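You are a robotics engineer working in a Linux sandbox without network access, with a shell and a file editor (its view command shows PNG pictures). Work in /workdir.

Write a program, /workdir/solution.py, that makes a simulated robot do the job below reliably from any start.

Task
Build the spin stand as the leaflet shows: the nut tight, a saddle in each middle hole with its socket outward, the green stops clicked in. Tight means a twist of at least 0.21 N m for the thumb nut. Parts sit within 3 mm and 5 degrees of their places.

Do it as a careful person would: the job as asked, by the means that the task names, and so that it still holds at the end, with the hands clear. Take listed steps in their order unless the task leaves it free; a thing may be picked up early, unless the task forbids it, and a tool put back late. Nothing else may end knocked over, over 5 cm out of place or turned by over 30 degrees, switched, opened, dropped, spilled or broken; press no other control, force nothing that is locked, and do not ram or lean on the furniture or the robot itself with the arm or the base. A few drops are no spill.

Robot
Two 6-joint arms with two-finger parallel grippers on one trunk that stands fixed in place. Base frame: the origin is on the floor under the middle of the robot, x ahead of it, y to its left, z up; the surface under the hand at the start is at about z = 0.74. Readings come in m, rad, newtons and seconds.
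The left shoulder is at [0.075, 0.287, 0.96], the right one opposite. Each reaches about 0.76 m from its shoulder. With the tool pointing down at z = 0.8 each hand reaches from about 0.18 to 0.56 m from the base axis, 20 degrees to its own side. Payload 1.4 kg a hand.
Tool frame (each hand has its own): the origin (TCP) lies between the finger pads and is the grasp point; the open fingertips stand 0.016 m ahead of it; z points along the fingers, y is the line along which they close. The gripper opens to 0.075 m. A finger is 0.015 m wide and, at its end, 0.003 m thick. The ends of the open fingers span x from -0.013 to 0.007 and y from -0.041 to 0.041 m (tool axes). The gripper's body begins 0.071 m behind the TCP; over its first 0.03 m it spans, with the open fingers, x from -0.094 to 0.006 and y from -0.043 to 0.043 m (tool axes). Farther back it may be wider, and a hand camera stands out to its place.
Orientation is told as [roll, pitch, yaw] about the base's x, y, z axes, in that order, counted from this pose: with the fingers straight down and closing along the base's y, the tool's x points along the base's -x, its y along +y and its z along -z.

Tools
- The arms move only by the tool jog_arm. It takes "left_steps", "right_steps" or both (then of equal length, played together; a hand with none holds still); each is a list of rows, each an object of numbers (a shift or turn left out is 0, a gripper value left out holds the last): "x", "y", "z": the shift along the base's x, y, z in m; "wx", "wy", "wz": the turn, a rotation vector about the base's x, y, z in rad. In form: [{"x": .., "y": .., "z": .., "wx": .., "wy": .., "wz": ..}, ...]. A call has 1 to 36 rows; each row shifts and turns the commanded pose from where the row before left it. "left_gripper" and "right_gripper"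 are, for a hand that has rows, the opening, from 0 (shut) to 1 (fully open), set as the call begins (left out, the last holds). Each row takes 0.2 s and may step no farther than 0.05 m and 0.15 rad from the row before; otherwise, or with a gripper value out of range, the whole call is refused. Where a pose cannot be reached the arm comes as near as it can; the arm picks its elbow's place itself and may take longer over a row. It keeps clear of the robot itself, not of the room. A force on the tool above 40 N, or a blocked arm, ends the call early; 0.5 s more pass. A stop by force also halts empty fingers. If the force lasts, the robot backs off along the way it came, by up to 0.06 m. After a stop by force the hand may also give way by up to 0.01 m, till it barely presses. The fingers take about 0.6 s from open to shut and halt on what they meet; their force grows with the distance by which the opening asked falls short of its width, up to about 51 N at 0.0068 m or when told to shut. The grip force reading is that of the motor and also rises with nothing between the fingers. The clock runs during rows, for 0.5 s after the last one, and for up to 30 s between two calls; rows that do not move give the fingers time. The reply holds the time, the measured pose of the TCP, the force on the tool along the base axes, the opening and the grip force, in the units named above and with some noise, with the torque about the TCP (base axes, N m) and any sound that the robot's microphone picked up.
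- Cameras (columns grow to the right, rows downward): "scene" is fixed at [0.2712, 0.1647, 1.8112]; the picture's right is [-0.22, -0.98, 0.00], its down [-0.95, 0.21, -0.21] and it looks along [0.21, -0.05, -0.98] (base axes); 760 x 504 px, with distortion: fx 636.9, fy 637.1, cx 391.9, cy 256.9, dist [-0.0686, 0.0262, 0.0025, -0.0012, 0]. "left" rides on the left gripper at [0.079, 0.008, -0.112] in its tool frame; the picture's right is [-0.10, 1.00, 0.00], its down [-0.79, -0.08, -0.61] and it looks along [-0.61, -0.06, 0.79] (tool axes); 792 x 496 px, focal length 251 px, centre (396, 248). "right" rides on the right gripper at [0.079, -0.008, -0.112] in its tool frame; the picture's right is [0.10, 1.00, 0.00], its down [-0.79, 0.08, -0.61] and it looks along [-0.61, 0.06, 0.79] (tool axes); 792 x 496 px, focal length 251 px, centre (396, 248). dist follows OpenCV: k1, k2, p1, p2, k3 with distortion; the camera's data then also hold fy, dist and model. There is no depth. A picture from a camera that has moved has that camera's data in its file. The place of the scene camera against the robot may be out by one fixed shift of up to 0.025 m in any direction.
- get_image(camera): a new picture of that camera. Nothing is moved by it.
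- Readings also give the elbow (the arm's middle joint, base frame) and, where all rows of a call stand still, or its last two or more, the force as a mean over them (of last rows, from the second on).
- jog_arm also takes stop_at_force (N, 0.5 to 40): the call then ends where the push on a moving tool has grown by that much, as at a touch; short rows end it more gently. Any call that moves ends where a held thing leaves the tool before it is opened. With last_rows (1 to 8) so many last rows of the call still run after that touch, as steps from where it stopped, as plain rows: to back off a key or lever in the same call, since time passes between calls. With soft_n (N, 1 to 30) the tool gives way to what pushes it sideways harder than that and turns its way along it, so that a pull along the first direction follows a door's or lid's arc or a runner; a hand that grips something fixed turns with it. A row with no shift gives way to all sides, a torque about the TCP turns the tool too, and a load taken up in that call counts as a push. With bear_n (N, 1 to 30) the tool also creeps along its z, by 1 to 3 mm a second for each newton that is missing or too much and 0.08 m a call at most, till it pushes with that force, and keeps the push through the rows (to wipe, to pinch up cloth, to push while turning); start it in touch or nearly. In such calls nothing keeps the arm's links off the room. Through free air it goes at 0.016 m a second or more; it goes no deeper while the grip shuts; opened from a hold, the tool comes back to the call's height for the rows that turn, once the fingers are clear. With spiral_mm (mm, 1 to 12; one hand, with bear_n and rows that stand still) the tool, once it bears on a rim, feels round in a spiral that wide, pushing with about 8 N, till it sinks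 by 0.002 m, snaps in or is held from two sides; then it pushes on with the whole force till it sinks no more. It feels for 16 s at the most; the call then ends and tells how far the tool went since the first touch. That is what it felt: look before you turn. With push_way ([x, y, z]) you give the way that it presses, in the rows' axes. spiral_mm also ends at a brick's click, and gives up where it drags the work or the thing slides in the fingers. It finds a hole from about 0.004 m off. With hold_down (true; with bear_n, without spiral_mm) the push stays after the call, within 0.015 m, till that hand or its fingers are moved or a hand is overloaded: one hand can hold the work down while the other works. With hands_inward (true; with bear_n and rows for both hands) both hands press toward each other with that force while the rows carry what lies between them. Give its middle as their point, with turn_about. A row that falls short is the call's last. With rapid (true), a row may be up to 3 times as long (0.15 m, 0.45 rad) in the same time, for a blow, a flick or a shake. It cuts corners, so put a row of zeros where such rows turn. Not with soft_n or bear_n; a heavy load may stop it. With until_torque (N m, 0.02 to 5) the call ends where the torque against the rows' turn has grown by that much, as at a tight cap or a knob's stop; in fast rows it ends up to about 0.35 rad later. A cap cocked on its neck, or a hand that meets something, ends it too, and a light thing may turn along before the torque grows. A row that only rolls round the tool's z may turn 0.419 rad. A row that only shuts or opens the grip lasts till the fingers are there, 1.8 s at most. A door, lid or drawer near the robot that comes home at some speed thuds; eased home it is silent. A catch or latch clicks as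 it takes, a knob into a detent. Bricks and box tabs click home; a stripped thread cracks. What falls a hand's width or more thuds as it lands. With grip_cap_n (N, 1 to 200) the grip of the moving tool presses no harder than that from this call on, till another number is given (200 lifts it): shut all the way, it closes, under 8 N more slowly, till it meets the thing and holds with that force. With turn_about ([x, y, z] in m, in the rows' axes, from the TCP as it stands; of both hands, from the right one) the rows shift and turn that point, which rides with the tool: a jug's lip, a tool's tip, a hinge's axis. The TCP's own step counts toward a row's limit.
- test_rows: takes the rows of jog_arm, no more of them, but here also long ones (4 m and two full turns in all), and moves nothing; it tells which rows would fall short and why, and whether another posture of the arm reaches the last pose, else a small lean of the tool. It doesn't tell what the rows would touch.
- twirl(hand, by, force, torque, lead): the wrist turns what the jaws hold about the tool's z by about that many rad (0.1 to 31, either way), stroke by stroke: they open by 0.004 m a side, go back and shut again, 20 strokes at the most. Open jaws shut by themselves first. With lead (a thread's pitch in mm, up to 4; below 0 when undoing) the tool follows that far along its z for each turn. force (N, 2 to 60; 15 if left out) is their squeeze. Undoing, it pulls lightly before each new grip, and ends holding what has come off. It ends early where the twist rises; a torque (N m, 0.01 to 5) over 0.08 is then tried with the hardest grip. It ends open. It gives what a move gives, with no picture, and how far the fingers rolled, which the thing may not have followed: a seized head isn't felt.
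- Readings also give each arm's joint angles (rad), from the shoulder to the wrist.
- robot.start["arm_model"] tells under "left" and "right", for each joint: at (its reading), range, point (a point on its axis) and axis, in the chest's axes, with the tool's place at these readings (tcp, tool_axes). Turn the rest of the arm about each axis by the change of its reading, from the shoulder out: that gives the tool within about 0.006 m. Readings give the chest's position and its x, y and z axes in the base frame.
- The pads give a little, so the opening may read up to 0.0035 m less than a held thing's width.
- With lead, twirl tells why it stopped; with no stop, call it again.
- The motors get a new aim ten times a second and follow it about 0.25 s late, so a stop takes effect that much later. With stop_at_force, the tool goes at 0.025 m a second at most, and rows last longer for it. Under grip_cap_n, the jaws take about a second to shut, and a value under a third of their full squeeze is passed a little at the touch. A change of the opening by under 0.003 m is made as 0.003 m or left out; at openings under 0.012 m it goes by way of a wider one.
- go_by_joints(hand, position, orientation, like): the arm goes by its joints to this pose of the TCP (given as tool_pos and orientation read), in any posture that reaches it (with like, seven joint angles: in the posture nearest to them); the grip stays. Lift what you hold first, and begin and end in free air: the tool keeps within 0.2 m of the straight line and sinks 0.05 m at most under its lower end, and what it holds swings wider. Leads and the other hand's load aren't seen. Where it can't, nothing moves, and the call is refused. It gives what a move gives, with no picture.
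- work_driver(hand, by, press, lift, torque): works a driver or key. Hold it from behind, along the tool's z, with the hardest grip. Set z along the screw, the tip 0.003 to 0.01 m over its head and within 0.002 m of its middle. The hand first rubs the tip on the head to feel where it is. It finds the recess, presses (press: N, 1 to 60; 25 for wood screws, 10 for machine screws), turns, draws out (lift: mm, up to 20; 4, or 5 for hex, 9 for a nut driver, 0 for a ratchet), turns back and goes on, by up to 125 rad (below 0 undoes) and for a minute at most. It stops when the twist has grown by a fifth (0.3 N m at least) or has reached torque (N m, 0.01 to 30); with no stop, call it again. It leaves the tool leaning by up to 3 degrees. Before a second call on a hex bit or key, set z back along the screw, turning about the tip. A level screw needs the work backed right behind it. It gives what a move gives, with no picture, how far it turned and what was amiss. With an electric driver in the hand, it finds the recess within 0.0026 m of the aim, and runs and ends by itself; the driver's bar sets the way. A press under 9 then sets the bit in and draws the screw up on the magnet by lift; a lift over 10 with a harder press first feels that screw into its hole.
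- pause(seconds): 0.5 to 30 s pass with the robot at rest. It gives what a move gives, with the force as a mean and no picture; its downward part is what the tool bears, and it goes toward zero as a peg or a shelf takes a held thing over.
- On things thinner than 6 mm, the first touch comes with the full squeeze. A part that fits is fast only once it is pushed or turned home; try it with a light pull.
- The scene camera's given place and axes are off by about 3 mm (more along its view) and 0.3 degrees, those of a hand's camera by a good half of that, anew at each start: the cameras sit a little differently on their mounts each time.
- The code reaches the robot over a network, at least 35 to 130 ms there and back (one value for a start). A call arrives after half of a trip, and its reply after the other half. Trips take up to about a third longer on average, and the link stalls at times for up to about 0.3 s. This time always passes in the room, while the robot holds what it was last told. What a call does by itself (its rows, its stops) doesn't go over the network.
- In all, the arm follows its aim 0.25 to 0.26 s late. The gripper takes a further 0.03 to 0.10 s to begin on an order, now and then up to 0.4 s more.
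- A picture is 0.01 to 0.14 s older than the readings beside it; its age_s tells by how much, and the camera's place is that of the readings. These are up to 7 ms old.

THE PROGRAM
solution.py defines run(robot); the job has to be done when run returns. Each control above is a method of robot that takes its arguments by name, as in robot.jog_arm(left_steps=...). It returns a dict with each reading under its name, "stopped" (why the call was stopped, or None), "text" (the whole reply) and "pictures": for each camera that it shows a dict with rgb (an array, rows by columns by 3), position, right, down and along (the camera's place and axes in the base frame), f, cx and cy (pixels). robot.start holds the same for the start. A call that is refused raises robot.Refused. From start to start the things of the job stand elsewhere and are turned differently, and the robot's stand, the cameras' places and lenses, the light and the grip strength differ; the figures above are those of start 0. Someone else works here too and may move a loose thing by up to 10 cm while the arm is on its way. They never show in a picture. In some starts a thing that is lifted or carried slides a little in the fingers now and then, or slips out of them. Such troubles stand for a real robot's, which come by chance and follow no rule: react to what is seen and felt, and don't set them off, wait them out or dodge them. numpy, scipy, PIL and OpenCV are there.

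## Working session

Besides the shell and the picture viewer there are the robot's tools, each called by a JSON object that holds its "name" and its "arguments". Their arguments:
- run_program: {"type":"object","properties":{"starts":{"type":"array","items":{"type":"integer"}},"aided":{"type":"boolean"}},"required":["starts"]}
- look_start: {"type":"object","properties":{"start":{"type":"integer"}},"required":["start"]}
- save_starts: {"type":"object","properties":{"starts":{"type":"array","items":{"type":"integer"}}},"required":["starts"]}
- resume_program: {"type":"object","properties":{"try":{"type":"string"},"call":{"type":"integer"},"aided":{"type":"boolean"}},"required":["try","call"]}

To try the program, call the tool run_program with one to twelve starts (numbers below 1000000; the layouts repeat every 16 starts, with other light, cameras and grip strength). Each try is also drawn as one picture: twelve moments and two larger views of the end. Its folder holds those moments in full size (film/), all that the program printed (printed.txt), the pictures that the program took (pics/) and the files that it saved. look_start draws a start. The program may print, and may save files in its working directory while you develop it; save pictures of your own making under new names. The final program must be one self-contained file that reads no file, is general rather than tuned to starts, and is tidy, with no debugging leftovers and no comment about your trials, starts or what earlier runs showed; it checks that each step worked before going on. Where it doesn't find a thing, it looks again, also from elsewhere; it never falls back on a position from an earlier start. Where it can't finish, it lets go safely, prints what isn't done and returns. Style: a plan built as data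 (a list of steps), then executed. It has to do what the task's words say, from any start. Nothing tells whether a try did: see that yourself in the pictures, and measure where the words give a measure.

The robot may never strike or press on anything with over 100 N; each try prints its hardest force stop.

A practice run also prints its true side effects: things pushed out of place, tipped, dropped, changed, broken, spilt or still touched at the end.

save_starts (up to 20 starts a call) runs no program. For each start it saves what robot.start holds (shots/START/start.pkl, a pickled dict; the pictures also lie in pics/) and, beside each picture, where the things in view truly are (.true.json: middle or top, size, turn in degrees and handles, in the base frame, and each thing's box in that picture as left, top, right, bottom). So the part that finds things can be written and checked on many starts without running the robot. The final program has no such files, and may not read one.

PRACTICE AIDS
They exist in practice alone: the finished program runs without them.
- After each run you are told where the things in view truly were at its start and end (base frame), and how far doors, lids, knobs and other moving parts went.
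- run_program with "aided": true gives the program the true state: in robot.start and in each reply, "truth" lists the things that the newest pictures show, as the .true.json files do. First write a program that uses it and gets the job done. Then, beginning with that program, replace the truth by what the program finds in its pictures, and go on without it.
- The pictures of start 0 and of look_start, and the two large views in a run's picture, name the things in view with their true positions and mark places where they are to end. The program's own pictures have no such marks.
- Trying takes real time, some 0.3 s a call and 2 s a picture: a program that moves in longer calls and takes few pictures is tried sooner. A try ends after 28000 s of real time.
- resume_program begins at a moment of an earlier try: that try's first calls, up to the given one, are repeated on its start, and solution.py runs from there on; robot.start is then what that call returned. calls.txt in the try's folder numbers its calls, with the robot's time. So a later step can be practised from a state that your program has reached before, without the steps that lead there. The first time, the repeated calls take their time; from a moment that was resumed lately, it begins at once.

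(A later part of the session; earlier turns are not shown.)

View /workdir/runs/002_start2/pics/000_scene.png

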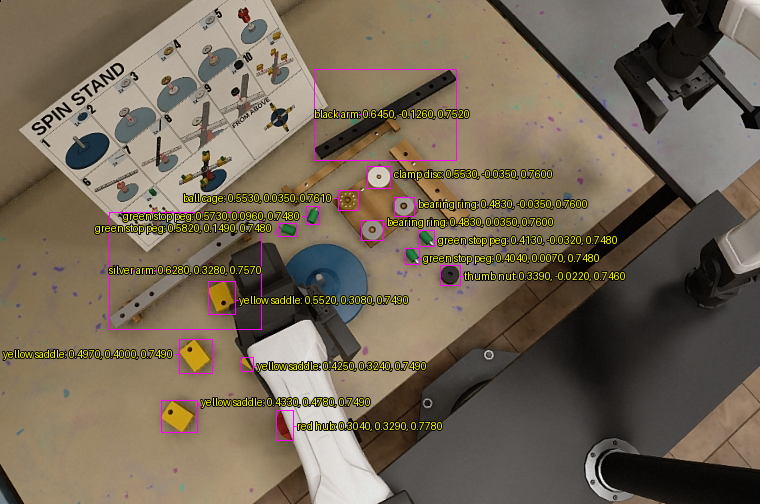

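```bash
cd /workdir; ls -R runs pics; python3 -c "
import json,pickle
for i in range(16):
    T={}
    d=pickle.load(open(f'shots/{i}/start.pkl','rb'))
    print('==',i,d['left_tool_pos'],d['right_tool_pos'], d['pictures']['scene']['position'], d['pictures']['scene']['f'], d['pictures']['left']['f'], d['pictures']['left'].get('dist'))
    for c in ['scene','left','right']:
        for t in json.load(open(f'shots/{i}/pics/000_{c}.true.json'))['things']:
            T[(t['name'],tuple(t['centre']))]=t
    s=''
    for k,t in sorted(T.items()):
        s+=f\"{t['name'][:9]}{t['centre']} y{t['yaw']:.0f} t{t['tilt']}; \"
    print(s)
"
```

```text
pics:

runs:
002_start2

runs/002_start2:
pics

runs/002_start2/pics:
000_left.json
000_left.png
000_right.json
000_right.png
000_scene.json
000_scene.png
== 0 [0.2542, 0.0989, 1.0084] [0.3119, -0.1225, 0.9612] [0.2712 0.1647 1.8112] 636.9 250.6 None
ball cage[0.553, -0.065, 0.761] y-90 t0; bearing r[0.483, -0.135, 0.76] y-90 t0; bearing r[0.483, -0.065, 0.76] y-90 t0; black arm[0.628, -0.108, 0.757] y-90 t0; clamp dis[0.553, -0.135, 0.76] y-90 t0; green sto[0.4, -0.078, 0.748] y47 t90; green sto[0.446, -0.287, 0.748] y71 t90; green sto[0.531, -0.278, 0.748] y154 t90; green sto[0.581, 0.179, 0.748] y82 t90; red hub[0.494, 0.33, 0.778] y166 t0; silver ar[0.649, 0.304, 0.755] y96 t4; thumb nut[0.365, -0.165, 0.746] y49 t0; yellow sa[0.328, -0.048, 0.749] y163 t0; yellow sa[0.336, 0.277, 0.749] y12 t0; yellow sa[0.372, 0.18, 0.749] y16 t0; yellow sa[0.44, 0.465, 0.749] y5 t0; 
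== 1 [0.3438, 0.1935, 0.9612] [0.2868, -0.4161, 0.9785] [0.1417 0.2277 1.852 ] 623.3 250.6 None
ball cage[0.555, 0.034, 0.761] y-86 t0; bearing r[0.483, -0.035, 0.76] y-90 t0; bearing r[0.483, 0.035, 0.76] y-90 t0; black arm[0.628, -0.008, 0.757] y-90 t0; clamp dis[0.553, -0.035, 0.76] y-90 t0; green sto[0.31, -0.103, 0.748] y-66 t90; green sto[0.342, 0.155, 0.748] y-28 t90; green sto[0.664, -0.203, 0.748] y101 t90; green sto[0.665, -0.006, 0.748] y-152 t90; red hub[0.321, 0.284, 0.778] y135 t0; silver ar[0.637, 0.365, 0.757] y-90 t0; thumb nut[0.524, -0.188, 0.746] y-4 t0; yellow sa[0.294, 0.036, 0.749] y91 t0; yellow sa[0.43, 0.373, 0.749] y142 t0; yellow sa[0.51, 0.496, 0.749] y-141 t0; yellow sa[0.549, 0.305, 0.749] y47 t0; 
== 2 [0.3127, 0.2437, 0.961] [0.296, -0.4003, 0.9588] [0.2135 0.2111 1.8394] 640.8 250.6 None
ball cage[0.553, 0.035, 0.761] y-90 t0; bearing r[0.483, -0.035, 0.76] y-90 t0; bearing r[0.483, 0.035, 0.76] y-90 t0; black arm[0.645, -0.126, 0.752] y-95 t4; clamp dis[0.553, -0.035, 0.76] y-90 t0; green sto[0.404, 0.007, 0.748] y178 t90; green sto[0.413, -0.032, 0.748] y-178 t90; green sto[0.573, 0.096, 0.748] y-61 t90; green sto[0.582, 0.149, 0.748] y30 t90; red hub[0.304, 0.329, 0.778] y-20 t0; silver ar[0.628, 0.328, 0.757] y-90 t0; thumb nut[0.339, -0.022, 0.746] y-66 t0; yellow sa[0.425, 0.324, 0.749] y-164 t0; yellow sa[0.433, 0.478, 0.749] y20 t0; yellow sa[0.497, 0.4, 0.749] y2 t0; yellow sa[0.552, 0.308, 0.749] y168 t0; 
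== 3 [0.2973, 0.1558, 0.9834] [0.2742, -0.4373, 0.9947] [0.1427 0.2858 2.1267] 640.8 250.6 None
ball cage[0.553, -0.065, 0.761] y-90 t0; bearing r[0.483, -0.135, 0.76] y-90 t0; bearing r[0.483, -0.065, 0.76] y-90 t0; black arm[0.501, -0.264, 0.745] y-11 t0; clamp dis[0.553, -0.135, 0.76] y-90 t0; green sto[0.286, -0.056, 0.748] y61 t90; green sto[0.302, 0.06, 0.748] y70 t90; green sto[0.349, -0.187, 0.748] y96 t90; green sto[0.413, -0.08, 0.748] y164 t90; red hub[0.555, 0.433, 0.778] y168 t0; silver ar[0.625, 0.256, 0.757] y93 t0; thumb nut[0.445, -0.143, 0.746] y33 t0; yellow sa[0.379, 0.29, 0.749] y35 t0; yellow sa[0.402, 0.395, 0.749] y9 t0; yellow sa[0.404, 0.181, 0.749] y-179 t0; yellow sa[0.454, 0.244, 0.749] y66 t0; 
== 4 [0.3543, 0.1741, 0.9612] [0.2786, -0.4329, 1.0125] [ 0.0403 -0.2141  1.8034] 640.8 250.6 None
ball cage[0.553, -0.015, 0.761] y-90 t0; bearing r[0.483, -0.085, 0.76] y-90 t0; bearing r[0.483, -0.015, 0.76] y-90 t0; black arm[0.628, -0.058, 0.757] y-90 t0; clamp dis[0.553, -0.085, 0.76] y-90 t0; green sto[0.293, 0.11, 0.748] y-46 t90; green sto[0.412, -0.222, 0.748] y-94 t90; green sto[0.42, -0.044, 0.748] y171 t90; green sto[0.549, -0.258, 0.748] y88 t90; red hub[0.479, 0.251, 0.778] y-94 t0; silver ar[0.628, 0.278, 0.757] y-90 t0; thumb nut[0.353, -0.075, 0.746] y98 t0; yellow sa[0.315, 0.223, 0.749] y-30 t0; yellow sa[0.418, 0.369, 0.749] y-106 t0; yellow sa[0.541, 0.329, 0.749] y167 t0; yellow sa[0.556, 0.416, 0.749] y-176 t0; 
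== 5 [0.354, 0.178, 0.9609] [0.2659, -0.0732, 1.0133] [0.3223 0.2236 1.7868] 580.9 250.6 None
ball cage[0.601, -0.013, 0.761] y-86 t0; bearing r[0.533, -0.085, 0.76] y-90 t0; bearing r[0.533, -0.015, 0.76] y-90 t0; black arm[0.711, -0.069, 0.745] y-91 t0; clamp dis[0.603, -0.085, 0.76] y-90 t0; green sto[0.395, -0.077, 0.748] y-6 t90; green sto[0.43, -0.244, 0.748] y61 t90; green sto[0.444, -0.04, 0.748] y127 t90; green sto[0.554, -0.215, 0.748] y151 t90; red hub[0.382, 0.311, 0.778] y-5 t0; silver ar[0.678, 0.278, 0.757] y-90 t0; thumb nut[0.378, -0.019, 0.746] y64 t0; yellow sa[0.481, 0.238, 0.749] y-9 t0; yellow sa[0.534, 0.467, 0.749] y-106 t0; yellow sa[0.575, 0.374, 0.749] y24 t0; yellow sa[0.593, 0.225, 0.749] y153 t0; 
== 6 [0.343, 0.1987, 0.9609] [0.2845, -0.4233, 0.9828] [0.2284 0.0753 1.8359] 628.0 250.6 None
ball cage[0.553, -0.015, 0.761] y-90 t0; bearing r[0.483, -0.085, 0.76] y-90 t0; bearing r[0.483, -0.015, 0.76] y-90 t0; black arm[0.628, -0.058, 0.757] y-90 t0; clamp dis[0.553, -0.085, 0.76] y-90 t0; green sto[0.342, -0.228, 0.748] y-177 t90; green sto[0.412, -0.043, 0.748] y167 t90; green sto[0.526, -0.221, 0.748] y-59 t90; green sto[0.674, -0.003, 0.748] y5 t90; red hub[0.33, 0.291, 0.778] y169 t0; silver ar[0.628, 0.278, 0.757] y-90 t0; thumb nut[0.358, -0.032, 0.746] y116 t0; yellow sa[0.315, 0.119, 0.749] y172 t0; yellow sa[0.471, 0.28, 0.749] y96 t0; yellow sa[0.494, 0.356, 0.749] y178 t0; yellow sa[0.519, 0.439, 0.749] y26 t0; 
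== 7 [0.2975, 0.1513, 1.0128] [0.2675, -0.4491, 0.9606] [0.1268 0.3961 2.1208] 640.8 250.6 None
ball cage[0.553, -0.065, 0.761] y-90 t0; bearing r[0.483, -0.135, 0.76] y-90 t0; bearing r[0.483, -0.065, 0.76] y-90 t0; black arm[0.628, -0.108, 0.757] y-90 t0; clamp dis[0.553, -0.135, 0.76] y-90 t0; green sto[0.381, -0.256, 0.748] y-180 t90; green sto[0.387, -0.145, 0.748] y29 t90; green sto[0.523, -0.256, 0.748] y156 t90; green sto[0.581, 0.052, 0.748] y-96 t90; red hub[0.371, 0.29, 0.778] y175 t0; silver ar[0.671, 0.259, 0.745] y95 t0; thumb nut[0.405, -0.06, 0.746] y92 t0; yellow sa[0.328, -0.046, 0.749] y91 t0; yellow sa[0.395, 0.433, 0.749] y22 t0; yellow sa[0.472, 0.313, 0.749] y172 t0; yellow sa[0.513, 0.251, 0.749] y163 t0; 
== 8 [0.3109, 0.1232, 0.961] [0.346, -0.1898, 0.9612] [0.0827 0.3026 2.0514] 640.8 250.6 None
ball cage[0.553, -0.115, 0.761] y-90 t0; bearing r[0.483, -0.185, 0.76] y-90 t0; bearing r[0.483, -0.115, 0.76] y-90 t0; black arm[0.628, -0.158, 0.757] y-90 t0; clamp dis[0.553, -0.185, 0.76] y-90 t0; green sto[0.332, -0.277, 0.748] y-96 t90; green sto[0.358, -0.386, 0.748] y-50 t90; green sto[0.691, -0.16, 0.748] y-173 t90; green sto[0.704, -0.243, 0.748] y-90 t90; red hub[0.551, 0.369, 0.778] y-14 t0; silver ar[0.628, 0.178, 0.757] y-90 t0; thumb nut[0.313, -0.168, 0.746] y19 t0; yellow sa[0.333, 0.105, 0.749] y-65 t0; yellow sa[0.367, 0.317, 0.749] y49 t0; yellow sa[0.474, 0.203, 0.749] y1 t0; yellow sa[0.568, 0.155, 0.749] y-151 t0; 
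== 9 [0.2932, 0.1627, 0.9811] [0.2718, -0.4434, 1.0185] [ 0.315  -0.1336  1.8433] 590.3 250.6 None
ball cage[0.603, -0.015, 0.761] y-90 t0; bearing r[0.533, -0.085, 0.76] y-90 t0; bearing r[0.533, -0.015, 0.76] y-90 t0; black arm[0.677, -0.134, 0.756] y-94 t2; clamp dis[0.603, -0.085, 0.76] y-90 t0; green sto[0.38, 0.074, 0.748] y-95 t90; green sto[0.396, -0.148, 0.748] y-126 t90; green sto[0.469, 0.003, 0.748] y138 t90; green sto[0.565, -0.243, 0.748] y-64 t90; red hub[0.416, 0.368, 0.778] y131 t0; silver ar[0.678, 0.278, 0.757] y-90 t0; thumb nut[0.333, -0.087, 0.746] y-178 t0; yellow sa[0.393, 0.151, 0.749] y4 t0; yellow sa[0.501, 0.289, 0.749] y-155 t0; yellow sa[0.522, 0.411, 0.749] y-146 t0; yellow sa[0.582, 0.292, 0.749] y20 t0; 
== 10 [0.3426, 0.1998, 0.9611] [0.3092, -0.1264, 0.9612] [-0.0404 -0.6647  1.8959] 640.8 250.6 None
ball cage[0.553, -0.065, 0.761] y-90 t0; bearing r[0.483, -0.135, 0.76] y-90 t0; bearing r[0.483, -0.065, 0.76] y-90 t0; black arm[0.622, -0.248, 0.756] y85 t4; clamp dis[0.553, -0.135, 0.76] y-90 t0; green sto[0.344, -0.213, 0.748] y-60 t90; green sto[0.354, -0.084, 0.748] y36 t90; green sto[0.403, -0.117, 0.748] y-13 t90; green sto[0.422, -0.303, 0.748] y-27 t90; red hub[0.318, 0.208, 0.778] y-134 t0; silver ar[0.659, 0.262, 0.753] y-80 t3; thumb nut[0.421, -0.061, 0.746] y-175 t0; yellow sa[0.421, 0.235, 0.749] y113 t0; yellow sa[0.508, 0.213, 0.749] y-135 t0; yellow sa[0.555, 0.312, 0.749] y7 t0; yellow sa[0.557, 0.453, 0.749] y62 t0; 
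== 11 [0.3205, 0.095, 0.9614] [0.3102, -0.2459, 1.019] [0.1411 0.3443 2.0428] 629.3 250.6 None
ball cage[0.553, -0.165, 0.761] y-90 t0; bearing r[0.483, -0.235, 0.76] y-90 t0; bearing r[0.483, -0.165, 0.76] y-90 t0; black arm[0.628, -0.208, 0.757] y-90 t0; clamp dis[0.553, -0.235, 0.76] y-90 t0; green sto[0.395, -0.221, 0.748] y-10 t90; green sto[0.399, -0.149, 0.748] y-77 t90; green sto[0.485, -0.409, 0.748] y57 t90; green sto[0.569, -0.095, 0.748] y105 t90; red hub[0.432, 0.327, 0.778] y113 t0; silver ar[0.622, 0.156, 0.757] y95 t0; thumb nut[0.423, 0.097, 0.746] y-69 t0; yellow sa[0.33, 0.071, 0.749] y-88 t0; yellow sa[0.438, 0.232, 0.749] y-50 t0; yellow sa[0.484, 0.108, 0.749] y61 t0; yellow sa[0.518, 0.242, 0.749] y13 t0; 
== 12 [0.3101, 0.1231, 0.9614] [0.3053, -0.5462, 0.9606] [ 0.2915 -0.1357  1.8332] 525.6 250.6 None
ball cage[0.603, -0.118, 0.761] y-91 t0; bearing r[0.533, -0.185, 0.76] y-90 t0; bearing r[0.533, -0.115, 0.76] y-90 t0; black arm[0.678, -0.158, 0.757] y-90 t0; clamp dis[0.603, -0.185, 0.76] y-90 t0; green sto[0.345, -0.106, 0.748] y-89 t90; green sto[0.353, -0.016, 0.748] y142 t90; green sto[0.37, -0.267, 0.748] y-19 t90; green sto[0.499, -0.353, 0.748] y160 t90; red hub[0.478, 0.135, 0.778] y16 t0; silver ar[0.678, 0.178, 0.757] y-90 t0; thumb nut[0.559, -0.41, 0.746] y-132 t0; yellow sa[0.36, 0.07, 0.749] y-98 t0; yellow sa[0.489, 0.272, 0.749] y145 t0; yellow sa[0.494, 0.36, 0.749] y55 t0; yellow sa[0.59, 0.216, 0.749] y167 t0; 
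== 13 [0.2866, 0.1706, 0.9965] [0.2655, -0.074, 1.0005] [0.3042 0.0801 1.7678] 452.6 250.6 None
ball cage[0.553, 0.035, 0.761] y-90 t0; bearing r[0.483, -0.035, 0.76] y-90 t0; bearing r[0.483, 0.035, 0.76] y-90 t0; black arm[0.628, -0.008, 0.757] y-90 t0; clamp dis[0.553, -0.035, 0.76] y-90 t0; green sto[0.344, 0.045, 0.748] y-43 t90; green sto[0.408, -0.175, 0.748] y134 t90; green sto[0.564, 0.087, 0.748] y-179 t90; green sto[0.687, 0.007, 0.748] y113 t90; red hub[0.313, 0.225, 0.778] y133 t0; silver ar[0.68, 0.268, 0.745] y-88 t0; thumb nut[0.295, 0.071, 0.746] y97 t0; yellow sa[0.35, 0.436, 0.749] y106 t0; yellow sa[0.41, 0.356, 0.749] y-75 t0; yellow sa[0.525, 0.523, 0.749] y-3 t0; yellow sa[0.579, 0.236, 0.749] y176 t0; 
== 14 [0.2681, 0.0513, 0.9614] [0.2959, -0.5549, 0.962] [0.2389 0.0326 1.8942] 574.4 250.6 None
ball cage[0.55, -0.064, 0.761] y-92 t0; bearing r[0.483, -0.135, 0.76] y-90 t0; bearing r[0.483, -0.065, 0.76] y-90 t0; black arm[0.615, -0.148, 0.757] y-86 t0; clamp dis[0.553, -0.135, 0.76] y-90 t0; green sto[0.352, -0.278, 0.748] y-144 t90; green sto[0.468, -0.303, 0.748] y-136 t90; green sto[0.532, -0.241, 0.748] y-93 t90; green sto[0.665, -0.225, 0.748] y127 t90; red hub[0.548, 0.21, 0.778] y-145 t0; silver ar[0.537, 0.44, 0.745] y5 t0; thumb nut[0.303, -0.109, 0.746] y70 t0; yellow sa[0.307, 0.22, 0.749] y117 t0; yellow sa[0.339, 0.355, 0.749] y167 t0; yellow sa[0.479, 0.341, 0.749] y-128 t0; yellow sa[0.58, 0.065, 0.749] y-22 t0; 
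== 15 [0.3314, 0.2135, 0.9614] [0.2703, -0.4476, 0.9604] [0.3078 0.3045 1.7881] 474.7 250.6 None
ball cage[0.553, -0.065, 0.761] y-90 t0; bearing r[0.483, -0.135, 0.76] y-90 t0; bearing r[0.483, -0.065, 0.76] y-90 t0; black arm[0.628, -0.108, 0.757] y-90 t0; clamp dis[0.553, -0.135, 0.76] y-90 t0; green sto[0.299, -0.178, 0.748] y-132 t90; green sto[0.432, -0.086, 0.748] y-103 t90; green sto[0.478, -0.254, 0.748] y-44 t90; green sto[0.689, -0.146, 0.748] y43 t90; red hub[0.453, 0.43, 0.778] y-19 t0; silver ar[0.628, 0.228, 0.757] y-90 t0; thumb nut[0.299, 0.035, 0.746] y-72 t0; yellow sa[0.338, 0.326, 0.749] y-32 t0; yellow sa[0.34, 0.211, 0.749] y-71 t0; yellow sa[0.53, 0.196, 0.749] y22 t0; yellow sa[0.539, 0.295, 0.749] y64 t0; 
```

```bash
cd /workdir; cat > solution.py <<'EOF'
import numpy as np, pickle, os, sys, time
from scipy.spatial.transform import Rotation as Rot
R0=np.diag([-1.,1,-1])
def ori(r): return Rot.from_euler('xyz',r).as_matrix()@R0
LOG=[]
class Arm:
    def __init__(s,robot,h):
        s.r=robot; s.h=h; s.last=robot.start
    def pose(s): return np.array(s.last[s.h+'_tool_pos']), ori(s.last[s.h+'_orientation'])
    def go(s,p,R,**kw):
        p0,Ra=s.pose()
        d=np.array(p)-p0; w=Rot.from_matrix(R@Ra.T).as_rotvec()
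        n=int(max(2,np.ceil(np.linalg.norm(d)/0.03),np.ceil(np.linalg.norm(w)/0.12)))
        rows=[dict(zip(['x','y','z','wx','wy','wz'],map(float,np.r_[d,w]/n)))]*n+[{}]*2
        t=time.time()
        s.last=s.r.jog_arm(**{s.h+'_steps':rows},**kw)
        p1,R1=s.pose()
        print(s.h,'goal',np.round(p,4),'err',np.round((p1-p)*1000,1),np.round(np.degrees(Rot.from_matrix(R1@R.T).as_rotvec()),2),s.last['stopped'],list(s.last['pictures']),round(time.time()-t,2),s.last['time'])
def run(robot):
    print(os.getcwd(),os.listdir('.'),sys.version,os.cpu_count(), os.path.exists('/workdir/shots'))
    print(dir(robot))
    L,R=Arm(robot,'left'),Arm(robot,'right')
    def pic(c):
        t=time.time()
        r=robot.get_image(camera=c); LOG.append((c,r)); print('pic',c,round(time.time()-t,2),r.get('time'))
    L.go([0.25,0.45,0.98],ori([0,0,0]))
    print(L.last['text'])
    R.go([0.25,-0.45,0.98],ori([0,0,0]))
    pic('scene'); print(LOG[-1][1]['text'], LOG[-1][1].keys())
    for p in [[0.52,-0.1,0.85],[0.553,-0.065,0.79],[0.483,-0.135,0.79],[0.483,-0.2,0.80],[0.40,-0.078,0.78],[0.365,-0.165,0.78],[0.328,-0.048,0.79],[0.40,-0.05,0.88],[0.47,0.06,0.86]]:
        R.go(p,ori([0,0,0])); pic('right')
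    R.go([0.55,0.0,0.95],ori([0,-0.5,0])); pic('right')
    R.go([0.62,0.0,0.95],ori([0,-0.6,0])); pic('right')
    R.go([0.62,-0.108,0.80],ori([0,0,0])); pic('right')
    R.go([0.35,-0.2,0.95],ori([0,0,0])); 
    for p in [[0.494,0.33,0.85],[0.44,0.33,0.80],[0.372,0.18,0.79],[0.62,0.30,0.80]]:
        L.go(p,ori([0,0,0])); pic('left')
    L.go([0.55,0.15,0.95],ori([0,-0.5,0])); pic('left')
    L.go([0.62,0.15,0.95],ori([0,-0.6,0])); pic('left')
    pickle.dump(LOG,open('log.pkl','wb'))
EOF
```

```text
(no output)
```

{"name": "run_program", "arguments": {"starts": [0], "aided": true}}

```text
start 0: the program ran to its end; ended at 44 s after 40 calls; force stops 0; side effects: none; picture: runs/003_start0/film.png
truly, at the start (base frame, m): bearing ring middle [0.483, -0.065, 0.76], turned -90.0 degrees; ball cage middle [0.553, -0.065, 0.761], turned -90.0 degrees; bearing ring middle [0.483, -0.135, 0.76], turned -90.0 degrees; red hub middle [0.494, 0.33, 0.778], turned 166.0 degrees; silver arm middle [0.649, 0.304, 0.755], turned 96.0 degrees; black arm middle [0.628, -0.108, 0.757], turned -90.0 degrees; clamp disc middle [0.553, -0.135, 0.76], turned -90.0 degrees; yellow saddle middle [0.328, -0.048, 0.749], turned 163.0 degrees; yellow saddle middle [0.336, 0.277, 0.749], turned 12.0 degrees; yellow saddle middle [0.372, 0.18, 0.749], turned 16.0 degrees; yellow saddle middle [0.44, 0.465, 0.749], turned 5.0 degrees; thumb nut middle [0.365, -0.165, 0.746], turned 49.0 degrees; green stop peg middle [0.581, 0.179, 0.748], turned 82.0 degrees; green stop peg middle [0.4, -0.078, 0.748], turned 47.0 degrees; green stop peg middle [0.446, -0.287, 0.748], turned 71.0 degrees; green stop peg middle [0.531, -0.278, 0.748], turned 154.0 degrees
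truly, at the end (base frame, m): bearing ring middle [0.483, -0.065, 0.76], turned -90.0 degrees; ball cage middle [0.553, -0.065, 0.761], turned -90.0 degrees; bearing ring middle [0.483, -0.135, 0.76], turned -90.0 degrees; red hub middle [0.494, 0.33, 0.778], turned 166.0 degrees; silver arm middle [0.649, 0.304, 0.755], turned 96.0 degrees; black arm middle [0.628, -0.108, 0.757], turned -90.0 degrees; clamp disc middle [0.553, -0.135, 0.76], turned -90.0 degrees; yellow saddle middle [0.328, -0.048, 0.749], turned 163.0 degrees; yellow saddle middle [0.336, 0.277, 0.749], turned 12.0 degrees; yellow saddle middle [0.372, 0.18, 0.749], turned 16.0 degrees; yellow saddle middle [0.44, 0.465, 0.749], turned 5.0 degrees; thumb nut middle [0.365, -0.165, 0.746], turned 49.0 degrees; green stop peg middle [0.581, 0.179, 0.748], turned 82.0 degrees; green stop peg middle [0.4, -0.078, 0.748], turned 47.0 degrees; green stop peg middle [0.446, -0.287, 0.748], turned 71.0 degrees; green stop peg middle [0.531, -0.278, 0.748], turned 154.0 degrees
0.276, 0.0, 1.583, 1.276, 1.573, 0.532]
right_elbow: [0.139, -0.252, 1.2139]
left joints allow a turn about the tool's z of: [1.396, -2.793]
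chest position: [-0.0001, 0.0001, 0.9599]
chest axes: [[1.0, 0.0, 0.0], [0.0, 1.0, 0.0], [0.0, 0.0, 1.0]]
right goal [ 0.25 -0.45  0.98] err [-0.9 -1.9  0.4] [-0.4   0.   -0.46] None [] 2.56 6.8
pic scene 1.52 None
taken dict_keys(['stopped', 'text', 'taken', 'truth', 'pictures'])
right goal [ 0.52 -0.1   0.85] err [ 11.5 -12.    7.3] [ 3.14 -7.37  1.  ] None [] 2.07 10.7
pic right 0.93 None
right goal [ 0.553 -0.065  0.79 ] err [ -9.8 -41.3  58.5] [ 4.06 -9.77  1.03] None [] 0.51 11.6
pic right 0.75 None
right goal [ 0.483 -0.135  0.79 ] err [-46.5 -15.3   3.6] [-3.44 11.24 -0.06] None [] 1.08 13.4
pic right 1.13 None
right goal [ 0.483 -0.2    0.8  ] err [3.6 1.7 0.1] [ 0.22 -0.8  -1.09] None [] 1.25 15.1
pic right 0.83 None
right goal [ 0.4   -0.078  0.78 ] err [-1.6 -1.9  0.7] [-0.23 -0.    0.86] None [] 1.76 17.2
pic right 0.92 None
right goal [ 0.365 -0.165  0.78 ] err [3.2 1.6 0.3] [-0.   -0.4  -0.69] None [] 1.12 19.1
pic right 1.17 None
right goal [ 0.328 -0.048  0.79 ] err [1.9 1.2 1.4] [ 0.4 -0.4  0.8] None [] 1.72 21.1
pic right 0.96 None
right goal [ 0.4  -0.05  0.88] err [-1.8 -0.1  1.8] [ 0.17 -0.23 -0.92] None [] 1.48 23.0
pic right 0.89 None
right goal [0.47 0.06 0.86] err [-17.8 -45.6  10.4] [ 3.9  -5.26  0.41] None [] 0.8 24.3
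pic right 1.03 None
right goal [0.55 0.   0.95] err [-83.3  15.9 -80. ] [ 3.87 19.92  1.01] None [] 0.67 25.4
pic right 0.69 None
right goal [0.62 0.   0.95] err [-143.9   15.7  -72.3] [ 4.37 23.22  0.97] None [] 0.57 26.3
pic right 0.71 None
right goal [ 0.62  -0.108  0.8  ] err [-131.5  120.    70.8] [  4.9  -12.16  -1.17] None [] 0.66 27.4
pic right 0.69 None
right goal [ 0.35 -0.2   0.95] err [-30.9 -21.7   8.1] [-5.09  7.11  0.2 ] None [] 1.67 30.2
left goal [0.494 0.33  0.85 ] err [2.3 1.9 1.9] [-0.12 -1.03 -0.92] None [] 2.52 33.4
pic left 0.94 None
left goal [0.44 0.33 0.8 ] err [-2.9  0.3 -1.1] [-0.23  1.03 -0.28] None [] 1.3 35.1
pic left 0.9 None
left goal [0.372 0.18  0.79 ] err [-0.5 -1.2 -1. ] [-0.29  0.4   0.  ] None [] 1.6 37.4
pic left 1.39 None
left goal [0.62 0.3  0.8 ] err [-64.1 -37.5   0.4] [-0.25 -2.81  1.31] None [] 1.68 39.7
pic left 0.97 None
left goal [0.55 0.15 0.95] err [-10.1  -0.2  -6.2] [ 0.85  3.03 -0.84] None [] 2.01 42.2
pic left 1.0 None
left goal [0.62 0.15 0.95] err [ 3.4 -0.9  6.9] [-0.87 -1.67  0.8 ] None [] 1.36 43.9
pic left 1.24 None
```

```bash
cd /workdir; ls runs/003_start0 runs/003_start0/*/; head -c 3500 runs/003_start0/printed.txt; head -20 runs/003_start0/calls.txt
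```

```text
runs/003_start0:
calls.txt
film
film.png
log.pkl
pics
printed.txt
solution.py

runs/003_start0/film/:
00_0s.png
01_7s.png
02_7s.png
03_7s.png
04_13s.png
05_19s.png
06_24s.png
07_30s.png
08_37s.png
09_37s.png
10_44s.png
11_44s.png

runs/003_start0/pics/:
000_left.json
000_left.png
000_right.json
000_right.png
000_scene.json
000_scene.png
004_scene.json
004_scene.png
006_right.json
006_right.png
008_right.json
008_right.png
011_right.json
011_right.png
013_right.json
013_right.png
015_right.json
015_right.png
018_right.json
018_right.png
020_right.json
020_right.png
022_right.json
022_right.png
025_right.json
025_right.png
027_right.json
027_right.png
029_right.json
029_right.png
031_right.json
031_right.png
035_left.json
035_left.png
037_left.json
037_left.png
040_left.json
040_left.png
042_left.json
042_left.png
044_left.json
044_left.png
047_left.json
047_left.png
/workdir/runs/003_start0 ['.link', 'solution.py', 'printed.txt', 'pics'] 3.13.15 (main, Aug  5 2026, 12:25:43) [GCC 15.3.0] 2 True
['Refused', '__class__', '__delattr__', '__dict__', '__dir__', '__doc__', '__eq__', '__firstlineno__', '__format__', '__ge__', '__getattr__', '__getattribute__', '__getstate__', '__gt__', '__hash__', '__init__', '__init_subclass__', '__le__', '__lt__', '__module__', '__ne__', '__new__', '__reduce__', '__reduce_ex__', '__repr__', '__setattr__', '__sizeof__', '__static_attributes__', '__str__', '__subclasshook__', '__weakref__', '_answer', '_n', 'start']
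left goal [0.25 0.45 0.98] err [-0.7 -0.8 -1.3] [0.17 0.52 0.69] None [] 1.98 3.4
time: 3.4
left_tool_pos: [0.2493, 0.4492, 0.9787]
left_orientation: [0.003, 0.009, 0.012]
left_force: [-2.8, -2.7, -1.8]
left_mean force: [-2.91, -1.74, -1.8]
left_torque: [-0.01, 0.05, 0.05]
left_opening: 0.075
left_grasp_force: 0.1
left_joint angles: [-0.565, 0.024, 0.0, 1.808, 1.314, 1.578, -0.555]
left_elbow: [0.082, 0.314, 1.224]
right_tool_pos: [0.3119, -0.1225, 0.9613]
right_orientation: [0.0, -0.007, 0.01]
right_force: [-1.3, -0.5, -0.1]
right_mean force: [-0.22, -0.27, -0.13]
right_torque: [0.01, 0.04, -0.03]
right_opening: 0.075
right_grasp_force: 0.1
right_joint angles: [0.543, 0.276, 0.0, 1.583, 1.276, 1.573, 0.532]
right_elbow: [0.139, -0.252, 1.2139]
left joints allow a turn about the tool's z of: [1.396, -2.793]
chest position: [-0.0001, 0.0001, 0.9599]
chest axes: [[1.0, 0.0, 0.0], [0.0, 1.0, 0.0], [0.0, 0.0, 1.0]]
right goal [ 0.25 -0.45  0.98] err [-0.9 -1.9  0.4] [-0.4   0.   -0.46] None [] 2.56 6.8
pic scene 1.52 None
taken dict_keys(['stopped', 'text', 'taken', 'truth', 'pictures'])
right goal [ 0.52 -0.1   0.85] err [ 11.5 -12.    7.3] [ 3.14 -7.37  1.  ] None [] 2.07 10.7
pic right 0.93 None
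right goal [ 0.553 -0.065  0.79 ] err [ -9.8 -41.3  58.5] [ 4.06 -9.77  1.03] None [] 0.51 11.6
pic right 0.75 None
right goal [ 0.483 -0.135  0.79 ] err [-46.5 -15.3   3.6] [-3.44 11.24 -0.06] None [] 1.08 13.4
pic right 1.13 None
right goal [ 0.483 -0.2    0.8  ] err [3.6 1.7 0.1] [ 0.22 -0.8  -1.09] None [] 1.25 15.1
pic right 0.83 None
right goal [ 0.4   -0.078  0.78 ] err [-1.6 -1.9  0.7] [-0.23 -0.    0.86] None [] 1.76 17.2
pic right 0.92 None
right goal [ 0.365 -0.165  0.78 ] err [3.2 1.6 0.3] [-0.   -0.4  -0.69] None [] 1.12 19.1
pic right 1.17 None
right goal [ 0.328 -0.048  0.79 ] err [1.9 1.2 1.4] [ 0.4 -0.4  0.8] None [] 1.72 21.1
pic right 0.96 None
right goal [ 0.4  -0.05  0.88] err [-1.8 -0.1  1.8] [ 0.17 -0.23 -0.92] None [] 1.48 23.0
pic right 0.89 None
right goal [0.47 0.06 0.86] err [-17.8 -45.6  10.4] [ 3.9  -5.26  0.41] None [] 0.8 24.3
pic right 1.03 None
right goal [0.55 0.   0.95] err [-83.3  15.9 -80. ] [ 3.87 19.92  1.01] None [] 0.67 25.4
pic right 0.69 None
right goal [0.62 0.   0.95] err [-143.9   15.7  -72.3] [ 4.37 23.22  0.97] None [] 0.57 26.3
pic right 0.71 None
right goal [ 0.62  -0.108  0.8  ] err [-131.5  120.    70.8] [  4.9  -12.16  -1.17] None [] 0.66 27.4
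pic right 0.69 None
right goal [ 0.35 -0.2   0.95] err [-30.9 -21.7   8.1] [-5.09  7.11  0.2 ] None [] 1.67 30.2
left goal [0.494 0.33  0.85 ] err [2.3 1.9 1.9] [-0.12 -1.03 -0.92] None [] 2.52 33.4
pic left 0.94 None
left goal [0.44 0.33 0.8 ] err [-2.9  0.3 -1.1] [-0.23  1.03 -0.28] None [] 1.3 35.1
pic left 0.9 None
left goal [0.372 0.18  0.79 ] err [-0.5 -1.2 -1. ] [-0.29  0.4   0.  ] None [] 1.6 37.4
pic left 1.39 None
left goal [0.62 0.3  0.8 ] err [-64.1 -37.5   0.4] [-01 3.4 s jog_arm
2 6.8 s jog_arm
3 6.9 s get_image
4 10.7 s jog_arm
5 10.8 s get_image
6 11.6 s jog_arm
7 11.8 s get_image
8 13.4 s jog_arm
9 13.5 s get_image
10 15.1 s jog_arm
11 15.2 s get_image
12 17.2 s jog_arm
13 17.2 s get_image
14 19.1 s jog_arm
15 19.1 s get_image
16 21.1 s jog_arm
17 21.2 s get_image
18 23.0 s jog_arm
19 23.1 s get_image
20 24.3 s jog_arm
```

View /workdir/runs/003_start0/film.png

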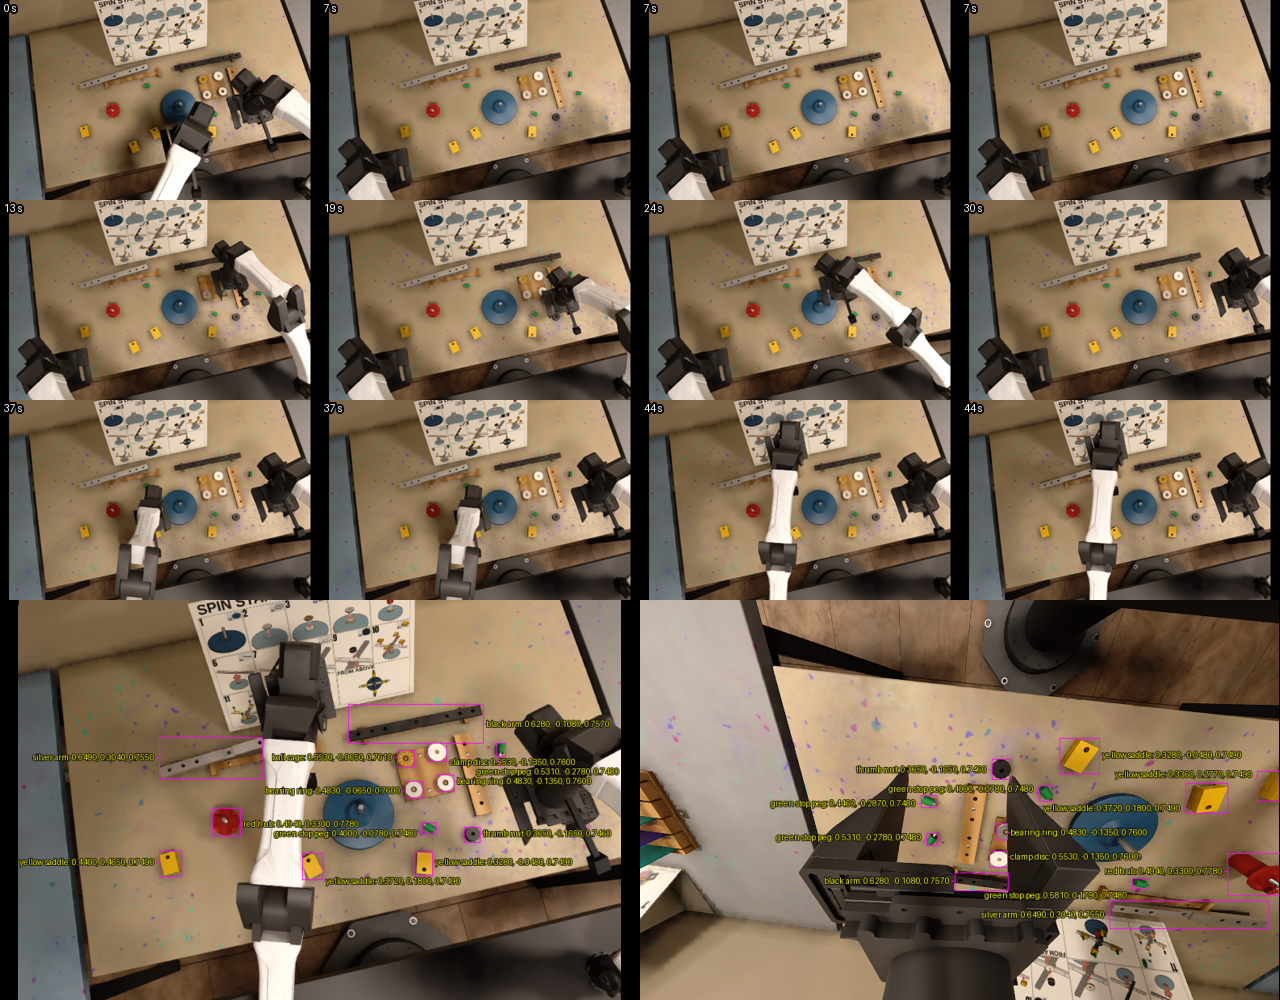

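```bash
cd /workdir; cat > mont.py <<'EOF'
import sys,cv2,numpy as np
def mont(files,out,cols=2,crop=None,s=1,rot=False):
    ims=[]
    for f in files:
        im=cv2.imread(f) if isinstance(f,str) else f
        if crop: im=im[crop[1]:crop[3],crop[0]:crop[2]]
        if rot: im=im[::-1,::-1]
        if s!=1: im=cv2.resize(im,None,fx=s,fy=s,interpolation=cv2.INTER_CUBIC if s>1 else cv2.INTER_AREA)
        im=im.copy()
        if isinstance(f,str): cv2.putText(im,f.split('/')[-1],(4,14),0,0.5,(0,255,255),1)
        ims.append(im)
    h=max(i.shape[0] for i in ims); w=max(i.shape[1] for i in ims)
    rows=(len(ims)+cols-1)//cols
    o=np.zeros((rows*h,cols*w,3),np.uint8)
    for k,i in enumerate(ims): o[k//cols*h:k//cols*h+i.shape[0],k%cols*w:k%cols*w+i.shape[1]]=i
    cv2.imwrite(out,o)
if __name__=='__main__':
    import argparse
    a=argparse.ArgumentParser(); a.add_argument('f',nargs='+'); a.add_argument('-o',default='/workdir/tmp/o.png'); a.add_argument('-c',type=int,default=2); a.add_argument('-s',type=float,default=1); a.add_argument('-r',action='store_true'); a.add_argument('--crop',type=int,nargs=4)
    a=a.parse_args(); mont(a.f,a.o,a.c,a.crop,a.s,a.r)
EOF
cd runs/003_start0/pics; python3 /workdir/mont.py 011_right.png 013_right.png 015_right.png 018_right.png 020_right.png 025_right.png -o /workdir/tmp/a.png;  python3 /workdir/mont.py 035_left.png 037_left.png 040_left.png 042_left.png 044_left.png 047_left.png -o /workdir/tmp/b.png
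```

```text
(no output)
```

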